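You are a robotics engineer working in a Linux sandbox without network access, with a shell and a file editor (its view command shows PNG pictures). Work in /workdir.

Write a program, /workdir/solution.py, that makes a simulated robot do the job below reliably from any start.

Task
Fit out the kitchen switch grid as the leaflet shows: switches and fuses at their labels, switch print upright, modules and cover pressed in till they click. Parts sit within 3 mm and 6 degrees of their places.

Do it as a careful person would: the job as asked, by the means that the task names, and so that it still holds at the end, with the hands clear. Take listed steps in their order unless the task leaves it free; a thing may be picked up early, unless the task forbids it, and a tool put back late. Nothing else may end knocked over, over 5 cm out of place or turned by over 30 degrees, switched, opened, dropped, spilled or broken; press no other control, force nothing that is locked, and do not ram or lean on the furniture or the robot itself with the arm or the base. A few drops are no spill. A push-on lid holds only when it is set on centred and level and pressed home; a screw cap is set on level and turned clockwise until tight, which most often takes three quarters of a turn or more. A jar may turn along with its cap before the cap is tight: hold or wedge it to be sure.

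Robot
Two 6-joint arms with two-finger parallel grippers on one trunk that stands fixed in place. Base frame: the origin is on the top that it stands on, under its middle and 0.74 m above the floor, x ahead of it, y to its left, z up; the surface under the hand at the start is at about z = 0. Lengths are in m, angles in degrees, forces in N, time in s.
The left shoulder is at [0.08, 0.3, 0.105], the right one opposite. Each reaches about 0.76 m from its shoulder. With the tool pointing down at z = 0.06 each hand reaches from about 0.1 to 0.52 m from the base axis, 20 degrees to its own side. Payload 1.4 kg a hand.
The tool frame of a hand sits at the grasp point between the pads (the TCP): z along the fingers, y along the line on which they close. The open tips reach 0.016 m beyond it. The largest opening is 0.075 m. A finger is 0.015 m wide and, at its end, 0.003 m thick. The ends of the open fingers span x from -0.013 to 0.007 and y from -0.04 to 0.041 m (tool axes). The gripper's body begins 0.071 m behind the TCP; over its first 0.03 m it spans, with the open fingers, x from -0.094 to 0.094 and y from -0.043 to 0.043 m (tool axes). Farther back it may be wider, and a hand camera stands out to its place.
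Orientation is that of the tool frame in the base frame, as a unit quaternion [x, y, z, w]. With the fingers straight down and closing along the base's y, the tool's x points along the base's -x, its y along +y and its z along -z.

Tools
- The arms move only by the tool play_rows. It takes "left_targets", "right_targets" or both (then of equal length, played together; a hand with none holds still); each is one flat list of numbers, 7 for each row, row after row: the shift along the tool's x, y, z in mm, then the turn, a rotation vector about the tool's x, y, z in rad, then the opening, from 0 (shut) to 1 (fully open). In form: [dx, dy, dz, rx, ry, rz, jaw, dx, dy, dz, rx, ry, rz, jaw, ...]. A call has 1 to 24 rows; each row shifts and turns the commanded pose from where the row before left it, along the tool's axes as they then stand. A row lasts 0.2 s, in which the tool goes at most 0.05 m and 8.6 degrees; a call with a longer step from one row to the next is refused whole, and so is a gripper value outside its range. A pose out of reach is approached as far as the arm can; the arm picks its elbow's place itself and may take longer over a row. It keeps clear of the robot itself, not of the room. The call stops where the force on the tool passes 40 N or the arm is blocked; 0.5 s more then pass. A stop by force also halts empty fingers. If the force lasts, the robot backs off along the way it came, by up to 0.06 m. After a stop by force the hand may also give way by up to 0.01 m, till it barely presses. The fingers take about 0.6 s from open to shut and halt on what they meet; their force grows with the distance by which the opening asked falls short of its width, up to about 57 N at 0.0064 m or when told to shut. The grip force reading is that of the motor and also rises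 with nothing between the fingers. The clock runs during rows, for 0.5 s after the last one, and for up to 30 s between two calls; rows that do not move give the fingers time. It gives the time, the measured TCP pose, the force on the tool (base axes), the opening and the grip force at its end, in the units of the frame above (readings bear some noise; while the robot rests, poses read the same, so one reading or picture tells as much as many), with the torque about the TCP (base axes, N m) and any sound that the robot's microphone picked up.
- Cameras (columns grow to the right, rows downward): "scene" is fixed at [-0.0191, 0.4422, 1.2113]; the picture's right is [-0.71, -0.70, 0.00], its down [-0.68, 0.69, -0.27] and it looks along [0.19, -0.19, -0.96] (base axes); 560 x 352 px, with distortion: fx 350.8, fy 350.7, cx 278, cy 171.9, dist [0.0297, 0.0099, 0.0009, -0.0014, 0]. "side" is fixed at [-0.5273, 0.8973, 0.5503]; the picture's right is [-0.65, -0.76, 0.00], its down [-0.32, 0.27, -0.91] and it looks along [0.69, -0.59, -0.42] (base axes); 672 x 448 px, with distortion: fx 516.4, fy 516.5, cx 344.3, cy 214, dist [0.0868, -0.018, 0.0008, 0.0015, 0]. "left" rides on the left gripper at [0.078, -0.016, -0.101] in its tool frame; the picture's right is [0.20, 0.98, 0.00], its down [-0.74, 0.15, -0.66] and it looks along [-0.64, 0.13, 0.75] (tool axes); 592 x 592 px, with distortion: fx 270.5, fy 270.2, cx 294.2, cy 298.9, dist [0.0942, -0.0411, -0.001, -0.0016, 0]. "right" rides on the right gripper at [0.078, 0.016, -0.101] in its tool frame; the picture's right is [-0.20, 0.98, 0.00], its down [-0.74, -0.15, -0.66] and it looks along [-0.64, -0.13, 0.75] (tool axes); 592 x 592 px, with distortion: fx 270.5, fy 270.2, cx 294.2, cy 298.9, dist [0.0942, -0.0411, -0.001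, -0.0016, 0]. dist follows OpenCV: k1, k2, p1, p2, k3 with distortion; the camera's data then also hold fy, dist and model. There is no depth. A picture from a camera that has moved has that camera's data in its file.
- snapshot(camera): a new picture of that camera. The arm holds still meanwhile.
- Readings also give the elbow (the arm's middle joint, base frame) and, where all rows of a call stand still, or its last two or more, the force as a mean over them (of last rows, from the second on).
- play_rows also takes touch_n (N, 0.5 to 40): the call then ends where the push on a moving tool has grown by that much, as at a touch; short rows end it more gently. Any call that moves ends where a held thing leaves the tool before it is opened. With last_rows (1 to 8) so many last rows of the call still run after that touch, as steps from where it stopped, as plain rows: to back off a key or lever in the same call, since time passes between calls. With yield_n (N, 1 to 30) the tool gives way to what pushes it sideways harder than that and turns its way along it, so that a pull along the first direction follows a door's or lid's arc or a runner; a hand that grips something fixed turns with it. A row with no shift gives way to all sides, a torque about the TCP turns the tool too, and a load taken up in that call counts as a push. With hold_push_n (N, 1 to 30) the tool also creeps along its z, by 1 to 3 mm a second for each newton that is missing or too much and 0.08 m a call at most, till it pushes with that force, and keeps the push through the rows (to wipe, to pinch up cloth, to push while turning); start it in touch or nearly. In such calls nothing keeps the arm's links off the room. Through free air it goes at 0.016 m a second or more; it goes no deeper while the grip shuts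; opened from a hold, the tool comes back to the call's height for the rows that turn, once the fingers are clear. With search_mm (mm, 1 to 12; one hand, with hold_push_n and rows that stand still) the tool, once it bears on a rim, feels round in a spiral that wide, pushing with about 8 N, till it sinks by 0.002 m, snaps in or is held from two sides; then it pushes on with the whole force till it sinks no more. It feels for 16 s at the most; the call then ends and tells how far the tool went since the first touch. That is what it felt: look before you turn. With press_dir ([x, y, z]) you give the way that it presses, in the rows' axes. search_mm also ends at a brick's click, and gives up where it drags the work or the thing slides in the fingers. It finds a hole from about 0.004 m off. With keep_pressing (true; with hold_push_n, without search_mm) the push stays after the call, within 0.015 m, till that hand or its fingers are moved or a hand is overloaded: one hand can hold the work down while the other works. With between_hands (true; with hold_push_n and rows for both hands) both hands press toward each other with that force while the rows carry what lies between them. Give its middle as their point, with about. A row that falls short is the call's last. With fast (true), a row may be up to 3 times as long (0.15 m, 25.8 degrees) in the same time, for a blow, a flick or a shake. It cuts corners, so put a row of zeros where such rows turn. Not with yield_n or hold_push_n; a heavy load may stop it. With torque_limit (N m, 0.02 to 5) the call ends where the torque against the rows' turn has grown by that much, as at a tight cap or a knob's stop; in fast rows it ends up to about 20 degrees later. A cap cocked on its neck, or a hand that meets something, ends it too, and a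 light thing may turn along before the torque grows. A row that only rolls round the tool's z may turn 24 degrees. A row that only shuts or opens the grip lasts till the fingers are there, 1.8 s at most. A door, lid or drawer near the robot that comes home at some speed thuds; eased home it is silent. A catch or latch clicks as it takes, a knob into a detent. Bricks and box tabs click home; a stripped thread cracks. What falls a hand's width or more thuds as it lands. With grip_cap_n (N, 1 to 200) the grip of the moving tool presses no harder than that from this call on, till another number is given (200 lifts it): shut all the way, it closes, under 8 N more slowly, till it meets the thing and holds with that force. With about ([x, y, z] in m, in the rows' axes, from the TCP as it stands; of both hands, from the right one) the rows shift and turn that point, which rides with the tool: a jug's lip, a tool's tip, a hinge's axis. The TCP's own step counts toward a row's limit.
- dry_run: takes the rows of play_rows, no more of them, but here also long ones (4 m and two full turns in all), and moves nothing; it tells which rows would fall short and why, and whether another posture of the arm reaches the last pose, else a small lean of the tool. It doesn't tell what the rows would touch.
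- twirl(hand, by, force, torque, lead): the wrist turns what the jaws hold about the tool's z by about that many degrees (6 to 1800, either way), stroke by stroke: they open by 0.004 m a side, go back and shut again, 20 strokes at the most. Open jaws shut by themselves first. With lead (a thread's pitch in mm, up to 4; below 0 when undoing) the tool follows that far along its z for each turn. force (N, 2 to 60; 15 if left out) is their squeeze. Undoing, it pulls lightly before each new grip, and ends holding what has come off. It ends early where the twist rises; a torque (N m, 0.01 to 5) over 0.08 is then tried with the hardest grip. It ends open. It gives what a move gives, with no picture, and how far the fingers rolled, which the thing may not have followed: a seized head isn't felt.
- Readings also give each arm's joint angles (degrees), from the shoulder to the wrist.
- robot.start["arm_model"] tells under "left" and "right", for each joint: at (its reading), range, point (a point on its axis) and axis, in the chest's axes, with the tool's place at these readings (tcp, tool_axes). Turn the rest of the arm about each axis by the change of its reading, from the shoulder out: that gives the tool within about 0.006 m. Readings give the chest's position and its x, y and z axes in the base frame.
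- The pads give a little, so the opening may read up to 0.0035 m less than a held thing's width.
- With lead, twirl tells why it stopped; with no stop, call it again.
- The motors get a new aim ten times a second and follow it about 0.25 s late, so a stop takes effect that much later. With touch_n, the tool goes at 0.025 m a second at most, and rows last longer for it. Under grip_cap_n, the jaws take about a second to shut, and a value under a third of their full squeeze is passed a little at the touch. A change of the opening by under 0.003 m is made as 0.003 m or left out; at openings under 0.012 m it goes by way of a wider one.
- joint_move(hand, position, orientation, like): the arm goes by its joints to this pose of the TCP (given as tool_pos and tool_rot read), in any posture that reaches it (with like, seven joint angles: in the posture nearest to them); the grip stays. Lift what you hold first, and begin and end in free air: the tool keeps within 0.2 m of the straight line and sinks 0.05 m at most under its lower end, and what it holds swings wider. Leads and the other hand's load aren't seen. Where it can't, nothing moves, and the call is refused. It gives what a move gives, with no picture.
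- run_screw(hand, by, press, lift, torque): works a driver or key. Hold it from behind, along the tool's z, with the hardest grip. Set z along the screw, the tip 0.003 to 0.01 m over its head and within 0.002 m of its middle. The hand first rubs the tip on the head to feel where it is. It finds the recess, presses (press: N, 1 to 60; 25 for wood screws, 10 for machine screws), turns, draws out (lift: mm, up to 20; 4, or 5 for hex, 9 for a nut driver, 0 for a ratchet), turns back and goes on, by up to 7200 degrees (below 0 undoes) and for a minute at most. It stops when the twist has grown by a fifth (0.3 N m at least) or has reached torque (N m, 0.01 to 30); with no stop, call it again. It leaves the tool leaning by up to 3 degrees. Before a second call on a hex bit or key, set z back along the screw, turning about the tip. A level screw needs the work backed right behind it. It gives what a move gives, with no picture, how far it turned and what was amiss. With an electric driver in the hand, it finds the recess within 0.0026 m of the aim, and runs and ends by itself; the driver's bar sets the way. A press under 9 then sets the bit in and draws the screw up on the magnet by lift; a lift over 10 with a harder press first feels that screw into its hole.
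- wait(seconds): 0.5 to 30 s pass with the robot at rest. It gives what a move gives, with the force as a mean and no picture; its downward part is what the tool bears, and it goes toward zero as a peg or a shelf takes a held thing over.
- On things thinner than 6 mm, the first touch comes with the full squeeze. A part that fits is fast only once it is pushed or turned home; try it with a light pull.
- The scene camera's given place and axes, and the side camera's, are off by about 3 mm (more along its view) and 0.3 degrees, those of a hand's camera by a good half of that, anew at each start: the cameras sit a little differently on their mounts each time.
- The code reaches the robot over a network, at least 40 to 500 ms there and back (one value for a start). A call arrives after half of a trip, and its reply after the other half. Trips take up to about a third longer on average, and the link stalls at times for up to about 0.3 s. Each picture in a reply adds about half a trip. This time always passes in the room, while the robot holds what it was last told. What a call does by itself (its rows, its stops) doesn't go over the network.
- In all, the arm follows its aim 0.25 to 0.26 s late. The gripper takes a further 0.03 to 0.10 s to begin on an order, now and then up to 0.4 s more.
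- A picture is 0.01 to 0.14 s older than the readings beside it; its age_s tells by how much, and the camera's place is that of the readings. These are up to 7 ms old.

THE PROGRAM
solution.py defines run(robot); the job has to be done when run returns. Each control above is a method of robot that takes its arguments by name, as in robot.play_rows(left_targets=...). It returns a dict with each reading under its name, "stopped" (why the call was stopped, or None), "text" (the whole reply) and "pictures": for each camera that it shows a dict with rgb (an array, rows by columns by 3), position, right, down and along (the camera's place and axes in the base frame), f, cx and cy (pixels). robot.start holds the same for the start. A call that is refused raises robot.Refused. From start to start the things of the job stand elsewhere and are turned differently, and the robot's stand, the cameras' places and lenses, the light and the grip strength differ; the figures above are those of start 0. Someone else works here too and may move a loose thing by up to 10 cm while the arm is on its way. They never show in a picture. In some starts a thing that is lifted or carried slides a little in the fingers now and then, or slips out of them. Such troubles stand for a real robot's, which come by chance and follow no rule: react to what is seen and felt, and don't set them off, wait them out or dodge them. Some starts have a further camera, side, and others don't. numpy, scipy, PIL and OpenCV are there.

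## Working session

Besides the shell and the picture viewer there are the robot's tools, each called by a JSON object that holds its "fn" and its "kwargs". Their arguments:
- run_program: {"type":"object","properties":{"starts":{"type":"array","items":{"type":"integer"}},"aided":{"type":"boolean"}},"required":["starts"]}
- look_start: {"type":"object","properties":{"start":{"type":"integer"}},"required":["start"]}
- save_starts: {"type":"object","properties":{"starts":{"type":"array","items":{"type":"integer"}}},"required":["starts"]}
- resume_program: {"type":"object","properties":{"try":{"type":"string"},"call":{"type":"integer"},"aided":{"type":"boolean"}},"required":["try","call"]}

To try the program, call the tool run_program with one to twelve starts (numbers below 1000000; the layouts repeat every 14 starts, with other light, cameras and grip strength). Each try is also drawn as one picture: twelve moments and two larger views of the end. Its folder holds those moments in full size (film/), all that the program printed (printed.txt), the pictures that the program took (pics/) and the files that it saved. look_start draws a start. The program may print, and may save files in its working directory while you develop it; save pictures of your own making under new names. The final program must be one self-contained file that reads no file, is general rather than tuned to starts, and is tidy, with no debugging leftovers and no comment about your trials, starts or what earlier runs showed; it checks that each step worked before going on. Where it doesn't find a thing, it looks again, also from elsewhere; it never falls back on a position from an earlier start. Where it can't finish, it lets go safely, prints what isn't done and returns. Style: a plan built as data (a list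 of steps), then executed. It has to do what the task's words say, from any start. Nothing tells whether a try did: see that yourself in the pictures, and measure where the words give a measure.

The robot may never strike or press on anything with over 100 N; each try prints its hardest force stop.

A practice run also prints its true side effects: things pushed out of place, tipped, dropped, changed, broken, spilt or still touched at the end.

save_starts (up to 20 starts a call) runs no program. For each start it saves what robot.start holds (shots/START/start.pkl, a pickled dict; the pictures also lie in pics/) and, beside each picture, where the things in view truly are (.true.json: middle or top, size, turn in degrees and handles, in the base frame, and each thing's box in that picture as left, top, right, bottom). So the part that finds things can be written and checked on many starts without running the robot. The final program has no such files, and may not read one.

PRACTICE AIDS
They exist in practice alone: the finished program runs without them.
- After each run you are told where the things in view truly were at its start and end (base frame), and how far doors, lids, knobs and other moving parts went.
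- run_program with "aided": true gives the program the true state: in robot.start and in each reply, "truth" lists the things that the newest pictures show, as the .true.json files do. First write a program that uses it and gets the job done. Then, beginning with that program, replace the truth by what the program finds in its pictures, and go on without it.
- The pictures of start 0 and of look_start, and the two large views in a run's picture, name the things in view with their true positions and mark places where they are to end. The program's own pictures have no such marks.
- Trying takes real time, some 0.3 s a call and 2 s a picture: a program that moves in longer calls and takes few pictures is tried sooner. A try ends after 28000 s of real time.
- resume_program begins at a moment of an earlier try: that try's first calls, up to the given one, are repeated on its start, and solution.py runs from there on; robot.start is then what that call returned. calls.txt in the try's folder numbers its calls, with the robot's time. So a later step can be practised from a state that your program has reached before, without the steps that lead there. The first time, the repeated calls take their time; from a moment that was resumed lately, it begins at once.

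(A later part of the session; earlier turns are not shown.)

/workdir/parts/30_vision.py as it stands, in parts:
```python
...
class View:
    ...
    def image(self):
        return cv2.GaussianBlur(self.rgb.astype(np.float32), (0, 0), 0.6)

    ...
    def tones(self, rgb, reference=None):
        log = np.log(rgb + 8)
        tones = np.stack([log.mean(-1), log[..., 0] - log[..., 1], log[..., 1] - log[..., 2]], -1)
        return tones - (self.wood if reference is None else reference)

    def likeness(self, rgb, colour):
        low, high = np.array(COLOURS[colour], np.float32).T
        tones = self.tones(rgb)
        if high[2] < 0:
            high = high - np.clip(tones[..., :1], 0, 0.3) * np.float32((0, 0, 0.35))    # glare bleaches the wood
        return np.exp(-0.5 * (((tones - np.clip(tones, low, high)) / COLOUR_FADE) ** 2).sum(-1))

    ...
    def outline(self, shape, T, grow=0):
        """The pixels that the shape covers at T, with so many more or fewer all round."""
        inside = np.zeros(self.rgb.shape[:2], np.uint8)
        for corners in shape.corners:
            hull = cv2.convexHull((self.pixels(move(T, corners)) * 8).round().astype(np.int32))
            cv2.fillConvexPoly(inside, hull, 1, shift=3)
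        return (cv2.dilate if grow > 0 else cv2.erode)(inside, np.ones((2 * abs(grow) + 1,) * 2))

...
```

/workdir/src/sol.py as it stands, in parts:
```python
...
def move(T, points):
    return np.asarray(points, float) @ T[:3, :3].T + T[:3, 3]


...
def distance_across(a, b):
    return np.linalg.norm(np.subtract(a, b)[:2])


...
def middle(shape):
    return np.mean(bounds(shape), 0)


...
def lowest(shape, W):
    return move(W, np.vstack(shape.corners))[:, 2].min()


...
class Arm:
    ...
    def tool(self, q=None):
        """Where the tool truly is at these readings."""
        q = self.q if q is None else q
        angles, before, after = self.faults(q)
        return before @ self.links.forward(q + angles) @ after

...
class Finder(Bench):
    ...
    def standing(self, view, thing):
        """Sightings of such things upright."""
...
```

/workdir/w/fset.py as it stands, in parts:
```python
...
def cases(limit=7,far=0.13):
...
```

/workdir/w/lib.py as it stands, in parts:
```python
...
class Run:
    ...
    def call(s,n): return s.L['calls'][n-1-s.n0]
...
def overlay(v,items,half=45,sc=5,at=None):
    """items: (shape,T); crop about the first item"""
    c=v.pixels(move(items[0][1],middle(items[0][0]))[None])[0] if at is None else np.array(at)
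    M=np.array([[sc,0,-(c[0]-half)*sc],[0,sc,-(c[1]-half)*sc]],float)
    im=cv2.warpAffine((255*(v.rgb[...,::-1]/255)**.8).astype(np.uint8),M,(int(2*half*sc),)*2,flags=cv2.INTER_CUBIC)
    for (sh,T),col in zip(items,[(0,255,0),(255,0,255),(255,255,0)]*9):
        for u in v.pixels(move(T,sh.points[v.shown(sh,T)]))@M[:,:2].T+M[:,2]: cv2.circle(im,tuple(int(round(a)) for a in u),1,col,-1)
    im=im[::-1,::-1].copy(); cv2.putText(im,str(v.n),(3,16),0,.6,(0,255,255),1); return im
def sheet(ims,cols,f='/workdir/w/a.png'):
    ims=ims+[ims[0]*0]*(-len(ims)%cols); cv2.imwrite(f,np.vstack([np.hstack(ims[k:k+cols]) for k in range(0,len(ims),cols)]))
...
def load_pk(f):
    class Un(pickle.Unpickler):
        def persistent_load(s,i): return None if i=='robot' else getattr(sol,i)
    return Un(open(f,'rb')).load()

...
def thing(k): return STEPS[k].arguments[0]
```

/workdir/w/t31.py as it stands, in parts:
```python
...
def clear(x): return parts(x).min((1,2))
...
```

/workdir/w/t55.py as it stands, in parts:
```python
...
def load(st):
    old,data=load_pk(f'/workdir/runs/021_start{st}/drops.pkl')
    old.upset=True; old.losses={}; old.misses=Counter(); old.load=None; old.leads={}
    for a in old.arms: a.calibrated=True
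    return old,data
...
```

```bash
cd /workdir/w && cat > t62.py <<'EOF'
from fset import *
D=sorted(pickle.load(open('t61_0.pkl','rb'))+pickle.load(open('t61_1.pkl','rb')),key=lambda d:d['i'])
def tilt(h): return np.arccos(h['W'][2,2].clip(-1,1))/DEG
def cls(W):
    u=W[2,:3]; a=np.abs(u).argmax(); return ['side','end','up' if u[2]>0 else 'over'][a]
TC={84:'side',81:'side',78:'end',173:'over'}
crit=dict(score=lambda h:h['score'],esum=lambda h:h['esum']/h['size'],sil=lambda h:h['sil']/h['size']**2,
 rend=lambda h:(h['rend']-.4*h['area'])/h['size']**2,out=lambda h:h['out'],so=lambda h:h['score']+.3*h['out'],so2=lambda h:h['score']+h['out'],
 e2=lambda h:(h['esum']-.15*h['elen'])/h['size'],
 mix=lambda h:(h['esum']-.15*h['elen'])/h['size']/4+h['sil']/h['size']**2,
 mix2=lambda h:(h['esum']-.15*h['elen'])/h['size']/4+(h['rend']-.4*h['area'])/h['size']**2,
 mix3=lambda h:h['score']+.3*(h['rend']-.4*h['area'])/h['size']**2)
def axis(W,c): return W[:3,2] if c in('side','end') else W[:3,1]
# consensus direction per instance
groups={}
for d in D: groups.setdefault((d['r'],d['st'],d['k'],tuple(d['p'])),[]).append(d)
for g in groups.values():
    c=TC[g[0]['tilt']]; best=None
    C=[max([h for h in d['H'] if cls(h['W'])==c],key=crit['mix2']) for d in g]
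    A=np.array([axis(h['W'],c) for h in C]); M=A@A.T; M=np.abs(M) if c=='over' else M
    a=A[(M>.95).sum(1).argmax()]
    for d in g:
        for h in d['H']:
            x=axis(h['W'],c)@a; h['ok']=cls(h['W'])==c and (abs(x) if c=='over' else x)>.97 and distance_across(move(h['W'],middle(thing(d['k']).form.shape)),d['p'])<.012
if __name__=='__main__':
  print('any ok',sum(any(h['ok'] for h in d['H']) for d in D),len(D))
  for name,f in crit.items():
    bad=[d['i'] for d in D if not max(d['H'],key=f)['ok']]; print(name,len(bad),bad)
  for d in D:
    f=crit['mix2']; h=max(d['H'],key=f); ok=[x for x in d['H'] if x['ok']]; no=[x for x in d['H'] if not x['ok']]
    print(d['i'],d['r'],d['st'],thing(d['k']).name[:6],d['n'],cls(h['W']),h['ok'],'true %.2f false %.2f'%(max(map(f,ok),default=0),max(map(f,no))),*['%s %.2f'%(k,crit[k](h)) for k in('score','e2','sil','rend','out')],'size %.0f b %.2f %.2f'%(h['size'],h['bright'],h['b80']),'low %.0f'%(lowest(thing(d['k']).form.shape,h['W'])/MM))
EOF
python t62.py
```

```text
any ok 83 83
score 0 []
esum 10 [12, 48, 50, 58, 59, 60, 61, 62, 63, 64]
sil 20 [6, 7, 9, 10, 11, 12, 13, 23, 25, 32, 35, 42, 43, 44, 45, 50, 58, 60, 69, 70]
rend 28 [0, 6, 7, 8, 9, 11, 12, 18, 19, 21, 23, 24, 31, 41, 43, 44, 47, 50, 58, 60, 61, 62, 63, 71, 79, 80, 81, 82]
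out 25 [6, 7, 8, 9, 10, 11, 12, 15, 22, 23, 24, 28, 35, 42, 43, 44, 45, 47, 50, 58, 60, 62, 63, 69, 70]
so 0 []
so2 6 [9, 11, 12, 50, 60, 69]
e2 6 [50, 58, 60, 61, 63, 64]
mix 7 [12, 50, 58, 60, 61, 63, 64]
mix2 7 [12, 50, 58, 60, 61, 63, 64]
mix3 3 [8, 12, 60]
0 21 5 oven s 37 side True true 2.10 false 1.00 score 0.53 e2 6.23 sil 1.26 rend 0.55 out 0.94 size 36 b -0.42 -0.30 low 1
1 21 5 oven s 40 side True true 2.39 false 0.87 score 0.56 e2 6.97 sil 1.43 rend 0.65 out 0.97 size 36 b -0.54 -0.42 low -3
2 21 5 oven s 92 side True true 2.28 false 1.15 score 0.42 e2 5.31 sil 1.39 rend 0.96 out 0.97 size 33 b -0.77 -0.67 low -3
3 21 5 oven s 111 side True true 1.97 false 1.23 score 0.43 e2 4.97 sil 1.04 rend 0.73 out 0.96 size 26 b -0.73 -0.64 low -3
4 21 5 oven s 229 side True true 3.14 false 1.64 score 0.52 e2 7.52 sil 1.74 rend 1.26 out 0.97 size 43 b -0.39 -0.34 low -1
5 21 5 oven s 265 side True true 2.02 false 1.01 score 0.42 e2 4.93 sil 1.25 rend 0.79 out 0.96 size 33 b -0.76 -0.66 low -3
6 21 5 13 A f 57 side True true 3.04 false 2.31 score 0.69 e2 10.28 sil 0.90 rend 0.47 out 0.57 size 25 b -0.34 -0.22 low 16
7 21 5 13 A f 59 side True true 2.90 false 2.26 score 0.64 e2 9.16 sil 0.85 rend 0.60 out 0.68 size 23 b -0.43 -0.30 low 16
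8 21 5 13 A f 62 side True true 1.68 false 1.47 score 0.56 e2 8.00 sil 1.14 rend -0.32 out 0.51 size 23 b -1.05 -0.56 low 15
9 21 5 13 A f 80 side True true 3.83 false 2.85 score 0.67 e2 11.90 sil 1.32 rend 0.85 out 0.49 size 27 b -0.50 -0.38 low 17
10 21 5 13 A f 83 side True true 2.69 false 1.25 score 0.70 e2 9.28 sil 0.91 rend 0.37 out 0.50 size 17 b -0.58 -0.37 low 17
11 21 5 13 A f 85 side True true 1.82 false 1.30 score 0.62 e2 8.49 sil 0.28 rend -0.30 out 0.34 size 22 b -0.74 -0.52 low 15
12 21 5 13 A f 114 end False true -0.06 false 0.11 score 0.37 e2 3.41 sil -0.46 rend -0.74 out 0.24 size 19 b -1.12 -0.74 low -8
13 21 5 hob sw 106 side True true 2.02 false 1.13 score 0.51 e2 5.70 sil 0.83 rend 0.60 out 0.81 size 27 b -0.98 -0.92 low -3
14 21 5 hob sw 111 side True true 2.48 false 1.40 score 0.53 e2 6.78 sil 1.17 rend 0.79 out 0.90 size 30 b -0.94 -0.80 low -2
15 21 5 hob sw 229 side True true 2.61 false 1.20 score 0.58 e2 7.25 sil 1.09 rend 0.80 out 0.68 size 34 b -0.86 -0.71 low -1
16 21 5 hob sw 265 side True true 2.04 false 1.12 score 0.52 e2 5.82 sil 0.81 rend 0.58 out 0.79 size 28 b -0.99 -0.91 low -3
17 21 5 fridge 106 side True true 1.96 false 1.12 score 0.48 e2 4.85 sil 1.07 rend 0.74 out 0.94 size 26 b -0.65 -0.56 low -0
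18 21 5 fridge 108 side True true 2.45 false 1.29 score 0.52 e2 6.47 sil 1.32 rend 0.83 out 0.95 size 34 b -0.85 -0.78 low 1
19 21 5 fridge 229 side True true 1.99 false 0.95 score 0.50 e2 5.40 sil 1.13 rend 0.64 out 0.94 size 32 b -0.50 -0.40 low 1
20 21 5 fridge 265 side True true 2.03 false 1.24 score 0.47 e2 4.83 sil 1.07 rend 0.82 out 0.96 size 26 b -0.65 -0.59 low -0
21 21 5 3 A fu 220 side True true 2.67 false 1.48 score 0.67 e2 9.73 sil 1.23 rend 0.23 out 0.80 size 23 b -0.73 -0.46 low 16
22 21 5 3 A fu 222 side True true 2.87 false 1.63 score 0.60 e2 7.77 sil 1.02 rend 0.92 out 0.79 size 20 b -0.34 -0.19 low 16
23 21 5 3 A fu 225 side True true 3.25 false 2.00 score 0.60 e2 8.75 sil 1.49 rend 1.06 out 0.79 size 28 b -1.05 -0.92 low 18
24 21 5 3 A fu 262 side True true 2.49 false 1.54 score 0.63 e2 8.67 sil 0.97 rend 0.32 out 0.77 size 20 b -0.60 -0.30 low 16
25 21 5 fuse m 225 end True true 2.39 false 0.70 score 0.62 e2 8.93 sil 0.59 rend 0.16 out 0.66 size 32 b -0.24 0.36 low -3
26 21 5 fuse m 262 end True true 2.46 false 0.57 score 0.61 e2 8.40 sil 0.71 rend 0.36 out 0.70 size 37 b 0.11 0.68 low -4
27 21 5 fuse m 292 side True true 3.49 false 1.55 score 0.62 e2 10.32 sil 1.50 rend 0.91 out 0.78 size 37 b 0.35 0.40 low -2
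28 21 5 fuse m 297 side True true 2.25 false 1.03 score 0.60 e2 7.40 sil 0.81 rend 0.40 out 0.71 size 25 b 0.27 0.39 low -3
29 21 8 fuse m 152 side True true 2.55 false 1.47 score 0.59 e2 6.02 sil 1.15 rend 1.05 out 0.70 size 32 b 0.41 0.43 low -2
30 21 8 fuse m 154 side True true 2.87 false 1.88 score 0.65 e2 6.87 sil 1.17 rend 1.15 out 0.89 size 33 b 0.35 0.36 low -1
31 21 8 fuse m 157 side True true 2.34 false 1.52 score 0.53 e2 6.25 sil 0.97 rend 0.78 out 0.77 size 32 b 0.44 0.47 low -4
32 21 8 fuse m 160 side True true 2.47 false 1.91 score 0.55 e2 5.42 sil 1.18 rend 1.11 out 0.66 size 34 b 0.40 0.41 low -3
33 21 8 fuse m 166 side True true 3.30 false 1.86 score 0.60 e2 7.27 sil 1.42 rend 1.48 out 0.84 size 42 b 0.31 0.32 low -6
34 21 8 fuse m 182 side True true 3.22 false 2.25 score 0.60 e2 7.22 sil 1.40 rend 1.41 out 0.77 size 40 b 0.48 0.49 low -3
35 21 8 fuse m 185 side True true 2.51 false 1.51 score 0.51 e2 6.82 sil 1.23 rend 0.80 out 0.69 size 33 b 0.37 0.38 low -5
36 21 8 oven s 248 side True true 1.47 false 0.72 score 0.35 e2 3.49 sil 1.15 rend 0.59 out 0.93 size 33 b -0.69 -0.58 low -3
37 21 8 oven s 250 side True true 1.99 false 1.22 score 0.41 e2 4.79 sil 1.29 rend 0.80 out 0.94 size 37 b -0.80 -0.70 low 0
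38 21 8 oven s 253 side True true 2.28 false 1.19 score 0.51 e2 6.03 sil 1.06 rend 0.77 out 0.97 size 29 b -0.49 -0.42 low -3
39 21 8 fuse m 270 side True true 2.02 false 0.92 score 0.55 e2 6.91 sil 1.35 rend 0.29 out 0.87 size 30 b -0.08 0.11 low -3
40 21 8 fuse m 272 side True true 2.19 false 1.08 score 0.49 e2 5.76 sil 1.15 rend 0.75 out 0.99 size 26 b 0.21 0.33 low -4
41 21 8 fuse m 275 side True true 2.62 false 1.52 score 0.58 e2 8.66 sil 1.72 rend 0.45 out 0.86 size 42 b 0.07 0.24 low -4
42 21 8 13 A f 313 side True true 2.08 false 0.69 score 0.55 e2 7.47 sil 0.48 rend 0.21 out 0.56 size 29 b -0.61 -0.18 low -8
43 21 8 13 A f 315 side True true 2.42 false 1.29 score 0.59 e2 7.98 sil 0.33 rend 0.42 out 0.62 size 24 b -0.30 -0.12 low -7
44 21 8 13 A f 318 side True true 0.49 false 0.09 score 0.57 e2 7.69 sil -1.78 rend -1.43 out 0.01 size 23 b -0.48 -0.17 low -9
45 21 8 3 A fu 313 side True true 2.43 false 1.14 score 0.62 e2 7.61 sil 0.91 rend 0.52 out 0.81 size 21 b -0.51 -0.32 low -6
46 21 8 3 A fu 315 side True true 2.35 false 1.24 score 0.62 e2 7.70 sil 0.59 rend 0.42 out 0.73 size 20 b -0.21 0.04 low -9
47 21 8 3 A fu 318 side True true 2.24 false 1.12 score 0.62 e2 8.46 sil 0.39 rend 0.13 out 0.64 size 22 b -0.27 0.00 low -12
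48 23 26 oven s 104 over True true 1.82 false 1.67 score 0.56 e2 5.30 sil 0.81 rend 0.50 out 0.91 size 33 b -0.85 -0.78 low -7
49 23 26 oven s 107 over True true 1.81 false 1.33 score 0.50 e2 4.76 sil 0.91 rend 0.63 out 0.95 size 33 b -0.96 -0.93 low -5
50 23 26 oven s 111 up False true 1.86 false 2.15 score 0.43 e2 5.97 sil 0.90 rend 0.66 out 0.90 size 39 b -0.85 -0.73 low -2
51 23 26 hood s 123 side True true 1.70 false 1.47 score 0.35 e2 3.18 sil 1.19 rend 0.90 out 0.97 size 25 b -0.51 -0.45 low 0
52 23 26 hood s 125 side True true 2.31 false 1.44 score 0.37 e2 4.11 sil 1.52 rend 1.28 out 0.97 size 39 b -0.42 -0.37 low 1
53 23 26 hood s 155 side True true 1.93 false 0.81 score 0.38 e2 3.97 sil 1.44 rend 0.94 out 0.97 size 35 b -0.33 -0.27 low 1
54 23 26 hood s 195 side True true 1.78 false 0.92 score 0.39 e2 3.49 sil 1.24 rend 0.91 out 0.90 size 28 b -0.36 -0.29 low -0
55 23 26 hood s 197 side True true 2.15 false 1.32 score 0.37 e2 4.14 sil 1.38 rend 1.12 out 0.96 size 37 b -0.31 -0.27 low -0
56 23 26 hood s 215 side True true 1.51 false 0.89 score 0.37 e2 3.58 sil 1.31 rend 0.62 out 0.94 size 31 b -0.46 -0.34 low -3
57 23 26 hood s 403 side True true 1.66 false 0.87 score 0.36 e2 3.18 sil 1.23 rend 0.86 out 0.95 size 30 b -0.24 -0.18 low -1
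58 23 26 oven s 275 up False true 1.44 false 1.56 score 0.32 e2 3.17 sil 1.05 rend 0.77 out 0.97 size 33 b -0.57 -0.50 low -6
59 23 26 oven s 286 over True true 1.53 false 1.14 score 0.29 e2 2.20 sil 1.35 rend 0.98 out 0.95 size 40 b -0.92 -0.81 low -7
60 23 26 oven s 321 up False true 1.27 false 1.54 score 0.33 e2 3.46 sil 1.01 rend 0.68 out 0.96 size 33 b -0.77 -0.69 low -4
61 23 26 oven s 369 up False true 1.58 false 1.82 score 0.34 e2 3.97 sil 1.03 rend 0.83 out 0.96 size 35 b -0.48 -0.43 low 1
62 23 26 oven s 453 over True true 1.33 false 1.33 score 0.33 e2 2.33 sil 1.03 rend 0.75 out 0.94 size 32 b -0.87 -0.81 low 0
63 23 26 oven s 461 up False true 1.16 false 1.24 score 0.29 e2 2.81 sil 0.95 rend 0.54 out 0.97 size 33 b -0.78 -0.68 low -5
64 23 26 oven s 463 up False true 1.17 false 1.35 score 0.32 e2 3.22 sil 0.91 rend 0.55 out 0.94 size 31 b -0.69 -0.60 low 2
65 23 20 oven s 93 end True true 1.82 false 1.11 score 0.46 e2 5.73 sil 0.94 rend 0.39 out 0.93 size 33 b -0.62 -0.42 low -4
66 23 20 oven s 95 end True true 1.59 false 1.01 score 0.38 e2 4.22 sil 1.14 rend 0.53 out 0.90 size 42 b -0.73 -0.60 low -4
67 23 20 oven s 171 end True true 1.57 false 1.00 score 0.37 e2 3.61 sil 1.05 rend 0.67 out 0.90 size 39 b -0.51 -0.39 low -2
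68 23 20 oven s 201 end True true 1.66 false 1.02 score 0.47 e2 4.34 sil 0.90 rend 0.58 out 0.91 size 30 b -0.63 -0.57 low -2
69 23 20 oven s 238 end True true 1.67 false 1.28 score 0.51 e2 5.91 sil 0.72 rend 0.20 out 0.89 size 31 b -0.96 -0.67 low -4
70 23 20 oven s 240 end True true 1.82 false 1.25 score 0.49 e2 6.05 sil 0.86 rend 0.31 out 0.89 size 41 b -0.89 -0.65 low -4
71 23 20 oven s 242 end True true 1.38 false 0.90 score 0.45 e2 4.42 sil 0.80 rend 0.27 out 0.88 size 34 b -0.77 -0.62 low -3
72 23 20 hood s 95 side True true 2.73 false 1.48 score 0.49 e2 6.02 sil 1.46 rend 1.22 out 0.89 size 34 b -0.05 0.01 low -1
73 23 20 hood s 122 side True true 2.21 false 1.30 score 0.42 e2 4.92 sil 1.32 rend 0.98 out 0.89 size 30 b -0.26 -0.18 low -0
74 23 20 hood s 163 side True true 2.51 false 1.39 score 0.46 e2 5.38 sil 1.44 rend 1.17 out 0.89 size 37 b -0.09 -0.01 low -1
75 23 20 hood s 165 side True true 2.21 false 1.20 score 0.50 e2 5.33 sil 1.30 rend 0.87 out 0.86 size 32 b -0.11 -0.02 low -1
76 23 20 hood s 197 side True true 1.87 false 1.19 score 0.41 e2 4.36 sil 1.15 rend 0.78 out 0.89 size 34 b -0.29 -0.21 low -0
77 23 20 hood s 238 side True true 2.24 false 1.36 score 0.44 e2 5.33 sil 1.35 rend 0.91 out 0.87 size 42 b -0.48 -0.44 low -2
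78 23 20 hood s 242 side True true 2.45 false 1.46 score 0.47 e2 5.20 sil 1.34 rend 1.15 out 0.86 size 37 b -0.39 -0.35 low 2
79 23 20 hood s 244 side True true 2.18 false 1.21 score 0.44 e2 5.49 sil 1.30 rend 0.81 out 0.93 size 32 b -0.29 -0.23 low -1
80 23 20 hood s 265 side True true 1.69 false 1.05 score 0.41 e2 4.11 sil 1.13 rend 0.66 out 0.93 size 27 b -0.24 -0.18 low -3
81 23 20 hood s 348 side True true 2.14 false 1.41 score 0.46 e2 5.15 sil 1.34 rend 0.85 out 0.88 size 37 b -0.42 -0.37 low -3
82 23 20 hood s 350 side True true 2.11 false 1.22 score 0.44 e2 4.98 sil 1.13 rend 0.87 out 0.83 size 35 b -0.38 -0.34 low -2
```

```bash
cd /workdir/w && cat > t63.py <<'EOF'
from fset import *
from t62 import D,cls
def br(v,sh,T):
    ins=v.outline(sh,T,-1)>0; ring=(v.outline(sh,T,14)-v.outline(sh,T,2))>0
    t=v.tones(v.image[ins])[:,0]; w=v.tones(v.image[ring])[:,0][v.likeness(v.image[ring],'wood')>.3]
    return np.percentile(t,50),np.percentile(t,80),np.percentile(w,70) if len(w)>20 else np.nan
rows=[]; ims=[]
for i,(job,r,st,k,p,tilt,v) in enumerate(cases()):
    h=max(D[i]['H'],key=lambda h:h['score']); th=thing(k)
    if hue(th)=='plain' and th.form is not CARRIER: rows.append((th.colour+' lying',*br(v,th.form.shape,h['T'])))
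    if i in (48,49,50,58,59,60,61,62,63,64): ims.append(overlay(v,[(th.form.shape,h['T'])],40,4))
sheet(ims,5)
import glob
for d in sorted(glob.glob('/workdir/runs/02[23]_start*')):
    fs=glob.glob(d+'/ck*.pkl')
    if not fs: continue
    job=load_pk(max(fs,key=lambda f:int(f.split('_')[-1][:-4])))[0]
    for v in job.views:
        v.T=v.arm.tool(v.q)@v.arm.camera
        for k in (2,3,7):
            th=thing(k)
            for s in filter(None,job.standing(v,th)):
                if s.sure and distance_across(s.place,v.place)<.1: rows.append((th.colour+' standing '+d[-11:],*br(v,th.form.shape,inv(v.T)@s.W)))
        v.fields.clear(); v.__dict__.pop('image',None)
        if v.n>700: break
pickle.dump(rows,open('t63.pkl','wb'))
for name in sorted({r[0] for r in rows}):
    A=np.array([r[1:] for r in rows if r[0]==name]); q=lambda x:np.nanpercentile(x,[0,10,50,90,100])
    print(name.ljust(28),len(A),'p80',q(A[:,1]),'p80-wood',q(A[:,1]-A[:,2]))
EOF
time python t63.py
```

```text
black lying                  4 p80 [-0.93 -0.93 -0.87 -0.77 -0.75] p80-wood [-0.94 -0.93 -0.91 -0.82 -0.79]
black standing 022_start20   1 p80 [-0.54 -0.54 -0.54 -0.54 -0.54] p80-wood [-0.68 -0.68 -0.68 -0.68 -0.68]
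black standing 022_start26   1 p80 [-1.06 -1.06 -1.06 -1.06 -1.06] p80-wood [-0.77 -0.77 -0.77 -0.77 -0.77]
black standing 023_start20   2 p80 [-0.8  -0.75 -0.55 -0.36 -0.31] p80-wood [-0.67 -0.66 -0.62 -0.58 -0.57]
black standing 023_start26   2 p80 [-1.04 -1.04 -1.01 -0.99 -0.98] p80-wood [-0.87 -0.86 -0.85 -0.84 -0.84]
grey lying                   18 p80 [-0.45 -0.39 -0.27 -0.02  0.01] p80-wood [-0.24 -0.11 -0.03  0.03  0.12]
grey standing 022_start20    1 p80 [-0.21 -0.21 -0.21 -0.21 -0.21] p80-wood [-0.1 -0.1 -0.1 -0.1 -0.1]
grey standing 022_start26    2 p80 [-0.49 -0.48 -0.44 -0.4  -0.39] p80-wood [-0.15 -0.15 -0.13 -0.11 -0.1 ]
grey standing 023_start20    4 p80 [-0.29 -0.27 -0.21 -0.19 -0.19] p80-wood [-0.23 -0.18 -0.03  0.02  0.03]
grey standing 023_start26    2 p80 [-0.55 -0.55 -0.54 -0.53 -0.53] p80-wood [-0.1  -0.09 -0.09 -0.08 -0.08]
white lying                  14 p80 [0.12 0.26 0.39 0.48 0.68] p80-wood [0.23 0.25 0.37 0.39 0.39]
white standing 023_start20   54 p80 [-0.08  0.26  0.33  0.52  0.56] p80-wood [0.09 0.27 0.32 0.38 0.61]
white standing 023_start26   67 p80 [0.   0.15 0.4  0.6  0.81] p80-wood [-0.07  0.16  0.35  0.41  0.72]
real	7m12.062s
user	11m22.396s
sys	0m1.640s
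```

View /workdir/w/a.png

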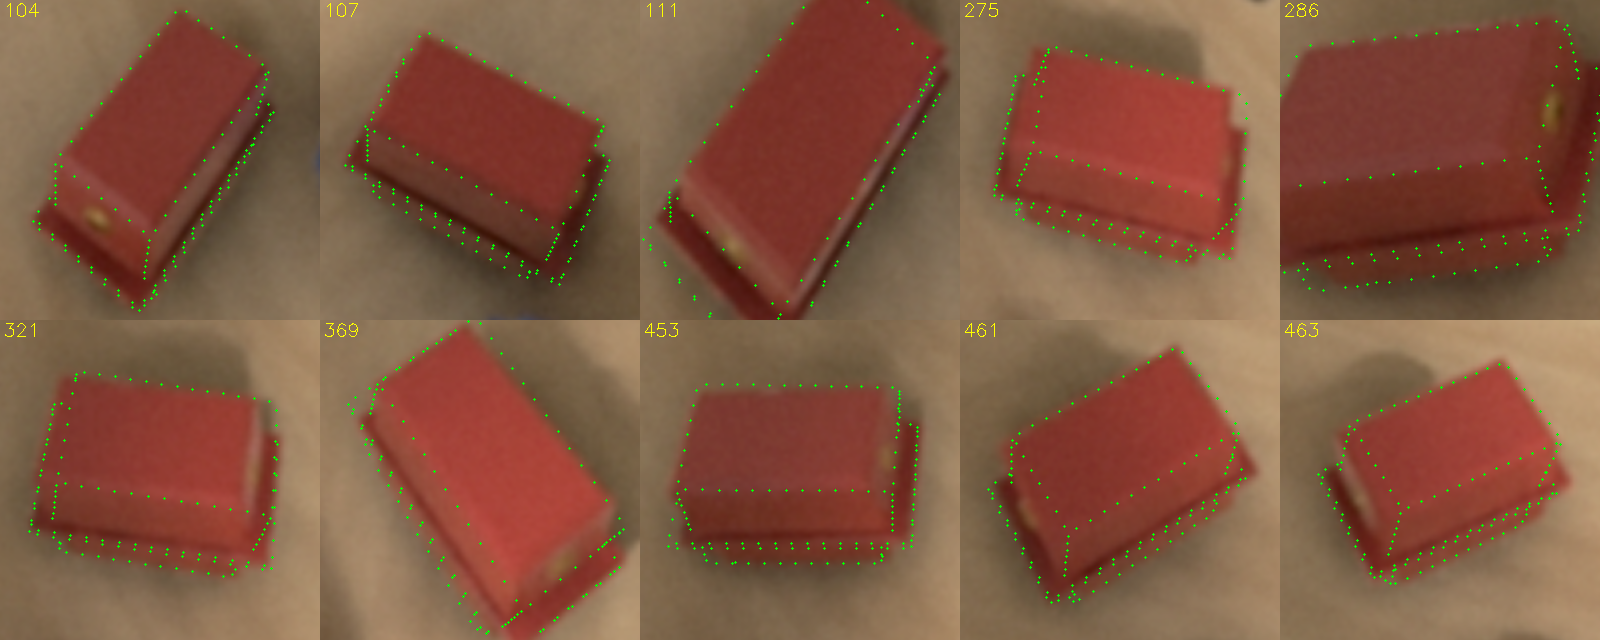

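```bash
cd /workdir/w && sed -n '89,98p;181,190p;544,558p' ../runs/023_start20/log.txt | cut -c1-200; cat > t64.py <<'EOF'
from lib import *
R=Run(23,20)
for a,b in ((169,192),(773,796)):
  for n in range(a,b):
    c=R.call(n); r=c[2]
    h='left' if a<700 else 'right'
    if c[0]=='play_rows':
        Rm=Rotation.from_quat(r[h+'_tool_rot']).as_matrix()
        print(n,len(c[1][h+'_targets'])//7,np.array(r[h+'_tool_pos'])*1000,'z',Rm[:,2],'x',Rm[:,0],'F',np.array(r[h+'_contact_force']),'M',np.array(r[h+'_wrist_torque']),r[h+'_opening'],np.array(r[h+'_joint angles']),(r['stopped'] or '')[:30],r.get('heard'))
    else: print(n,c[0])
EOF
python t64.py
```

```text
[165]   askew 0.5077 [-0.25 -0.15  0.4  -0.5   2.54 -0.8 ]
[165]   second 165 0.4712 0.3102 [-0.91 -0.06  0.91 -0.48  0.   -0.05]
[165] hood switch [0.25 0.19 0.01] -48.0539 None [-0.66  0.74  0.1 ]
[168] relay 15.3856 ('left', 80, 0.038200000000000005, array([0.29, 0.05, 0.01]), array([-0.7, -0.7,  0.1]))
[173]   measure part 173 0.53 [-1.65  0.59  0.39 -0.22  0.28  0.05] ('at', array([251.53, 186.8 ,   9.73]), np.float64(-48.2))
[173] pick 0.0017 0.706
[183] opening 0.0372 [ 0.2 -1.1  9. ] [-3.81  0.    1.41 -0.   -0.83 -0.  ]
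[184] gauge 0.5 [-1.49  0.13  1.08 -0.43  0.27  0.22] 0.0372
[188] drift 0.6325
[191] set down [-2.1   0.25 -0.72  0.13 -0.03  0.12] [ 1.1 -0.8  2.7]
[350]   askew 0.4389 [ 0.2  -1.54  0.31 -0.17 -0.15 -0.01]
[350]   second 350 0.4392 -1.1126 [-1.29 -1.37  0.5  -0.15  0.    0.02]
[350] hood switch [0.29 0.05 0.01] -135.1739 None [-0.71 -0.7   0.1 ]
[350] relay 3.777 ('left', 60, 0.0344, array([0.2 , 0.04, 0.  ]), array([0., 0., 1.]))
[357]   measure part 357 0.46 [-0.58  0.96 -0.36  0.3  -0.04 -0.03] ('at', array([293.57,  52.97,  10.72]), np.float64(-135.5))
[357] pick 0.0003 0.3293
[367] opening 0.0325 [-1.2 -1.1  8.9] [-14.2    0.     5.15  -0.    -3.64  -0.  ]
[368] gauge 0.39 [ 5.63  0.06  4.26 -0.23 -0.13  0.28] 0.0325
[372] drift 0.5657
[376] set down [ 4.49  3.66  1.3   0.4  -1.07  0.53] [-0.5  2.5  6.2]
[772]   second 772 0.5162 -1.7957 [ 2.25  0.81 -0.17  0.25 -0.    0.03]
[772] fuse module [ 0.34 -0.51  0.01] -7.5374 None [-0.99  0.13  0.1 ]
[772] relay 2.8957 ('right', -50, 0.0344, array([ 0.32, -0.4 ,  0.  ]), array([0., 0., 1.]))
[776]   measure part 776 0.64 [-0.45 -0.72 -0.64 -0.33  0.24 -0.24] ('at', array([ 341.38, -506.37,   10.15]), np.float64(-8.9))
[776] pick 0.003 0.7939
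[779] opening 0.0332 [-0.3 -0.3  0.6] [ 0.92  0.    1.46  0.   -0.18 -0.  ]
[780] gauge 0.66 [-0.46  0.06 -0.05 -0.08  0.18 -0.04] 0.0332
[784] drift 0.4
[785] STOPPED stopped in row 1 (right hand): the force on the tool passed its limit at 40 N (the readings are from after the stop); the commanded pose is now the measured one
[785] TROUBLE stopped in row 1 (right hand): the force on the tool passed its limit at 40 N (the readings are from after the stop); the commanded pose is now the measured one
[789] gauge 0.61 [ 0.19 -0.02 -0.21 -0.01  2.76 -0.06] 0.0332
[789] errors [ 0.02  0.03 -0.15 -1.45  0.7   0.34  0.    0.02  0.05  0.18  0.16  0.   -3.82  3.22 -0.86  0.37 -0.74  0.   -0.95  0.22 -0.92 -0.    0.02 -0.  ] [ 0.34  0.44  0.48 -0.79  0.08  4.91  0. 
[789] === step 8 t 1446.6 real 1958 fit the hob's fuse module
[792] drift 0.5657
[795] set down [-2.84 -2.33  4.1   0.23  1.33  0.73] [ 1.1 -2.5  9.8]
169 24 [289.3  56.3 126.6] z [-0.04  0.   -1.  ] x [-0.68  0.73  0.03] F [-2.4  2.5 -0.9] M [-0.03 -0.03 -0.02] 0.075 [46.1 25.5  0.  73.2 82.8 88.5 -0.9]  None
170 2 [289.3  56.1 126.7] z [-0.04  0.   -1.  ] x [-0.68  0.73  0.03] F [-2.   2.2 -1.5] M [-0.03 -0.05 -0.04] 0.075 [46.2 25.5  0.  73.2 82.8 88.5 -0.9]  None
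171 snapshot
172 12 [246.2 187.9  56.6] z [-0.22  0.19 -0.96] x [-0.64  0.71  0.29] F [0.1 0.1 0.9] M [-0.01  0.01  0.02] 0.0471 [ 35.1  15.5   0.  108.1  73.2  92.  -12.1]  None
173 snapshot
174 3 [246.  189.3  42.8] z [-0.23  0.2  -0.95] x [-0.64  0.71  0.3 ] F [ 0.3 -0.5  0.9] M [ 0.02 -0.01  0.02] 0.0471 [ 34.8  16.9   0.  109.9  70.7  92.  -12.2]  None
175 3 [245.4 188.9  27.4] z [-0.22  0.2  -0.95] x [-0.63  0.71  0.3 ] F [-0.2  0.6  2.9] M [-0.29 -0.08  0.05] 0.0471 [ 35.2  18.2   0.  112.   67.2  92.3 -12.3]  None
176 1 [245.5 188.9  27.2] z [-0.22  0.21 -0.95] x [-0.63  0.72  0.3 ] F [1.5 0.4 4.8] M [-0.34 -0.11  0.01] 0.0471 [ 35.3  18.2   0.  112.   67.2  92.3 -12.7]  None
177 1 [245.1 189.   27.3] z [-0.22  0.21 -0.95] x [-0.63  0.72  0.3 ] F [-0.7  1.5  5.2] M [-0.4  -0.15  0.  ] 0.0471 [ 35.3  18.3   0.  112.   67.3  92.3 -12.6]  None
178 1 [245.3 188.8  27.1] z [-0.22  0.21 -0.95] x [-0.63  0.71  0.3 ] F [1.6 0.8 6.3] M [-0.53 -0.17 -0.02] 0.0471 [ 35.3  18.3   0.  112.   67.2  92.3 -12.6]  None
179 1 [245.2 189.2  27.1] z [-0.22  0.21 -0.95] x [-0.63  0.71  0.3 ] F [-1.2  1.6  7.6] M [-0.52 -0.2  -0.02] 0.0471 [ 35.2  18.3   0.  112.   67.3  92.3 -12.6]  None
180 1 [245.3 189.3  27. ] z [-0.22  0.21 -0.95] x [-0.63  0.71  0.3 ] F [-0.5  0.5  8.1] M [-0.52 -0.15 -0.06] 0.0471 [ 35.2  18.3   0.  112.   67.2  92.3 -12.6]  None
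181 1 [242.9 189.8  27.1] z [-0.24  0.21 -0.95] x [-0.63  0.71  0.31] F [-1.3 -0.2  7.7] M [-0.46 -0.16 -0.09] 0.0471 [ 35.2  18.6   0.  112.   67.8  91.9 -12.6]  None
182 1 [242.4 189.4  27. ] z [-0.24  0.21 -0.95] x [-0.63  0.71  0.32] F [-1.7 -0.1  8.5] M [-0.57 -0.24 -0.08] 0.0471 [ 35.3  18.7   0.  112.   67.8  91.9 -12.4]  None
183 1 [241.9 188.9  27.3] z [-0.24  0.2  -0.95] x [-0.63  0.71  0.31] F [ 0.2 -1.1  9. ] M [-0.39 -0.23 -0.1 ] 0.0372 [ 35.1  18.7   0.  111.9  68.   91.5 -12.4]  None
184 snapshot
185 4 [242.3 191.3  58.4] z [-0.24  0.21 -0.95] x [-0.64  0.7   0.32] F [-1.4  1.7 -1.2] M [-0.07 -0.02  0.01] 0.0372 [ 35.   15.8   0.  108.1  74.5  92.2 -12.1]  None
186 24 [287.1  52.7 105.6] z [-0.22 -0.18 -0.96] x [-0.73 -0.62  0.28] F [-0.2  0.8  0.5] M [ 0.03 -0.03 -0.03] 0.0372 [32.8 19.7  0.  90.2 75.7 74.5 72.3]  None
187 8 [286.2  46.   34.5] z [-0.24 -0.2  -0.95] x [-0.65 -0.69  0.31] F [ 0.1 -0.7  0.5] M [ 0.01  0.   -0.01] 0.0372 [ 32.8  23.2   0.  102.8  59.5  72.5  78.6]  None
188 snapshot
189 1 [287.2  45.8  32.3] z [-0.23 -0.21 -0.95] x [-0.66 -0.68  0.31] F [ 2.6 -1.8 -0.6] M [0.08 0.02 0.05] 0.0372 [ 32.6  23.1   0.  103.4  58.3  72.3  77.7]  None
190 4 [285.8  45.1  27.7] z [-0.23 -0.21 -0.95] x [-0.66 -0.68  0.31] F [0.6 0.8 0.8] M [ 0.01  0.02 -0.03] 0.0372 [ 32.9  23.1   0.  104.5  56.8  72.3  78. ]  None
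191 2 [285.8  45.3  26.8] z [-0.23 -0.21 -0.95] x [-0.66 -0.68  0.31] F [ 1.1 -0.8  2.7] M [-0.07 -0.04 -0.02] 0.0372 [ 32.9  23.2   0.  104.6  56.8  72.4  78. ]  None
773 16 [ 318.2 -401.3  124.1] z [-0.03 -0.01 -1.  ] x [-0.9   0.43  0.03] F [ 2.  -0.8  0.5] M [0.   0.01 0.02] 0.075 [-21.5  12.2   0.   91.6  77.8  90.8   4.1]  None
774 snapshot
775 14 [ 297.4 -500.8   52.7] z [ 0.53 -0.08 -0.84] x [-0.82  0.19 -0.53] F [0.4 1.1 1.2] M [ 0.03  0.04 -0.05] 0.0431 [-46.7  -4.3   0.  127.9  30.   70.5 -29.6]  None
776 snapshot
777 3 [ 299.  -501.4   40.8] z [ 0.53 -0.08 -0.84] x [-0.82  0.2  -0.54] F [0.3 0.2 1.9] M [0.03 0.03 0.02] 0.0431 [-46.6  -3.1   0.  129.8  26.6  70.7 -28.9]  None
778 3 [ 299.4 -502.7   22.2] z [ 0.52 -0.08 -0.85] x [-0.82  0.2  -0.53] F [-0.1  0.8  0.8] M [0.02 0.   0.03] 0.0431 [-46.5  -0.7   0.  132.   22.3  71.  -28.8]  None
779 1 [ 299.2 -503.    22. ] z [ 0.53 -0.08 -0.85] x [-0.82  0.21 -0.53] F [-0.3 -0.3  0.6] M [ 0.06 -0.01  0.01] 0.0332 [-46.6  -0.7   0.  132.1  22.1  71.  -28.6]  None
780 snapshot
781 4 [ 299.  -501.5   53.4] z [ 0.53 -0.09 -0.85] x [-0.82  0.21 -0.53] F [-0.7  0.3 -1.4] M [ 0.   -0.04  0.04] 0.0332 [-46.3  -4.2   0.  127.6  29.9  71.3 -28.2]  None
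782 24 [ 334.3 -412.1  129.3] z [-0.   -0.45 -0.89] x [-0.28 -0.86  0.44] F [ 1.7 -0.3  1.6] M [ 0.04 -0.02 -0.02] 0.0332 [  0.2   3.9   0.  108.1  68.3 116.9 -73.5]  None
783 10 [ 313.1 -408.4   59.4] z [-0.02 -0.59 -0.81] x [-0.07 -0.81  0.59] F [ 0.6 -0.7  1.2] M [ 0.04 -0.01 -0.01] 0.0332 [  5.5   6.    0.  127.6  51.4 125.7 -78.5]  None
784 snapshot
785 1 [ 312.8 -409.    55.9] z [-0.02 -0.59 -0.81] x [-0.07 -0.81  0.59] F [ 0.4 -0.6  1.1] M [ 0.11  0.03 -0.01] 0.0332 [  5.4   6.6   0.  128.   50.7 125.7 -78.5] stopped in row 1 (right hand): None
786 24 [ 312.4 -502.1  117.1] z [ 0.33 -0.07 -0.94] x [-0.94  0.01 -0.33] F [ 2.5 -0.3  1.6] M [-0.01  0.07  0.02] 0.0332 [-38.6   2.6   0.  103.4  56.4  81.2 -36.2]  None
787 8 [ 298.3 -502.4   67.3] z [ 0.52 -0.08 -0.85] x [-0.82  0.21 -0.53] F [0.3 0.6 0. ] M [0.03 0.05 0.  ] 0.0332 [-46.6  -4.8   0.  124.7  33.9  71.  -28.5]  None
788 joint_move
789 snapshot
790 24 [ 320.2 -411.7  128.1] z [-0.02 -0.51 -0.86] x [-0.15 -0.85  0.51] F [1.7 0.  0.9] M [ 0.11  0.01 -0.02] 0.0332 [  2.3   1.4   0.  113.   68.4 120.7 -77.8]  None
791 8 [ 313.8 -410.5   55.7] z [-0.02 -0.55 -0.83] x [-0.08 -0.83  0.55] F [-0.2 -0.1  0.5] M [ 0.03 -0.01 -0.08] 0.0332 [  3.9   5.9   0.  127.3  50.9 123.3 -79.8]  None
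792 snapshot
793 1 [ 313.4 -411.    50.8] z [-0.03 -0.56 -0.83] x [-0.07 -0.82  0.56] F [ 0.7 -0.2  2.5] M [ 0.26  0.06 -0.06] 0.0332 [  4.    6.7   0.  127.9  49.8 123.9 -79.9]  None
794 5 [ 316.1 -413.7   48.2] z [-0.01 -0.58 -0.82] x [-0.06 -0.81  0.58] F [ 0.4 -1.7  8.3] M [ 1.    0.21 -0.02] 0.0332 [  4.    7.2   0.  128.8  47.8 125.1 -80.9]  None
795 2 [ 315.8 -413.4   47.6] z [-0.02 -0.57 -0.82] x [-0.06 -0.82  0.57] F [ 1.1 -2.5  9.8] M [1.17 0.27 0.03] 0.0332 [  4.    7.2   0.  128.8  47.8 124.8 -80.9]  None
```

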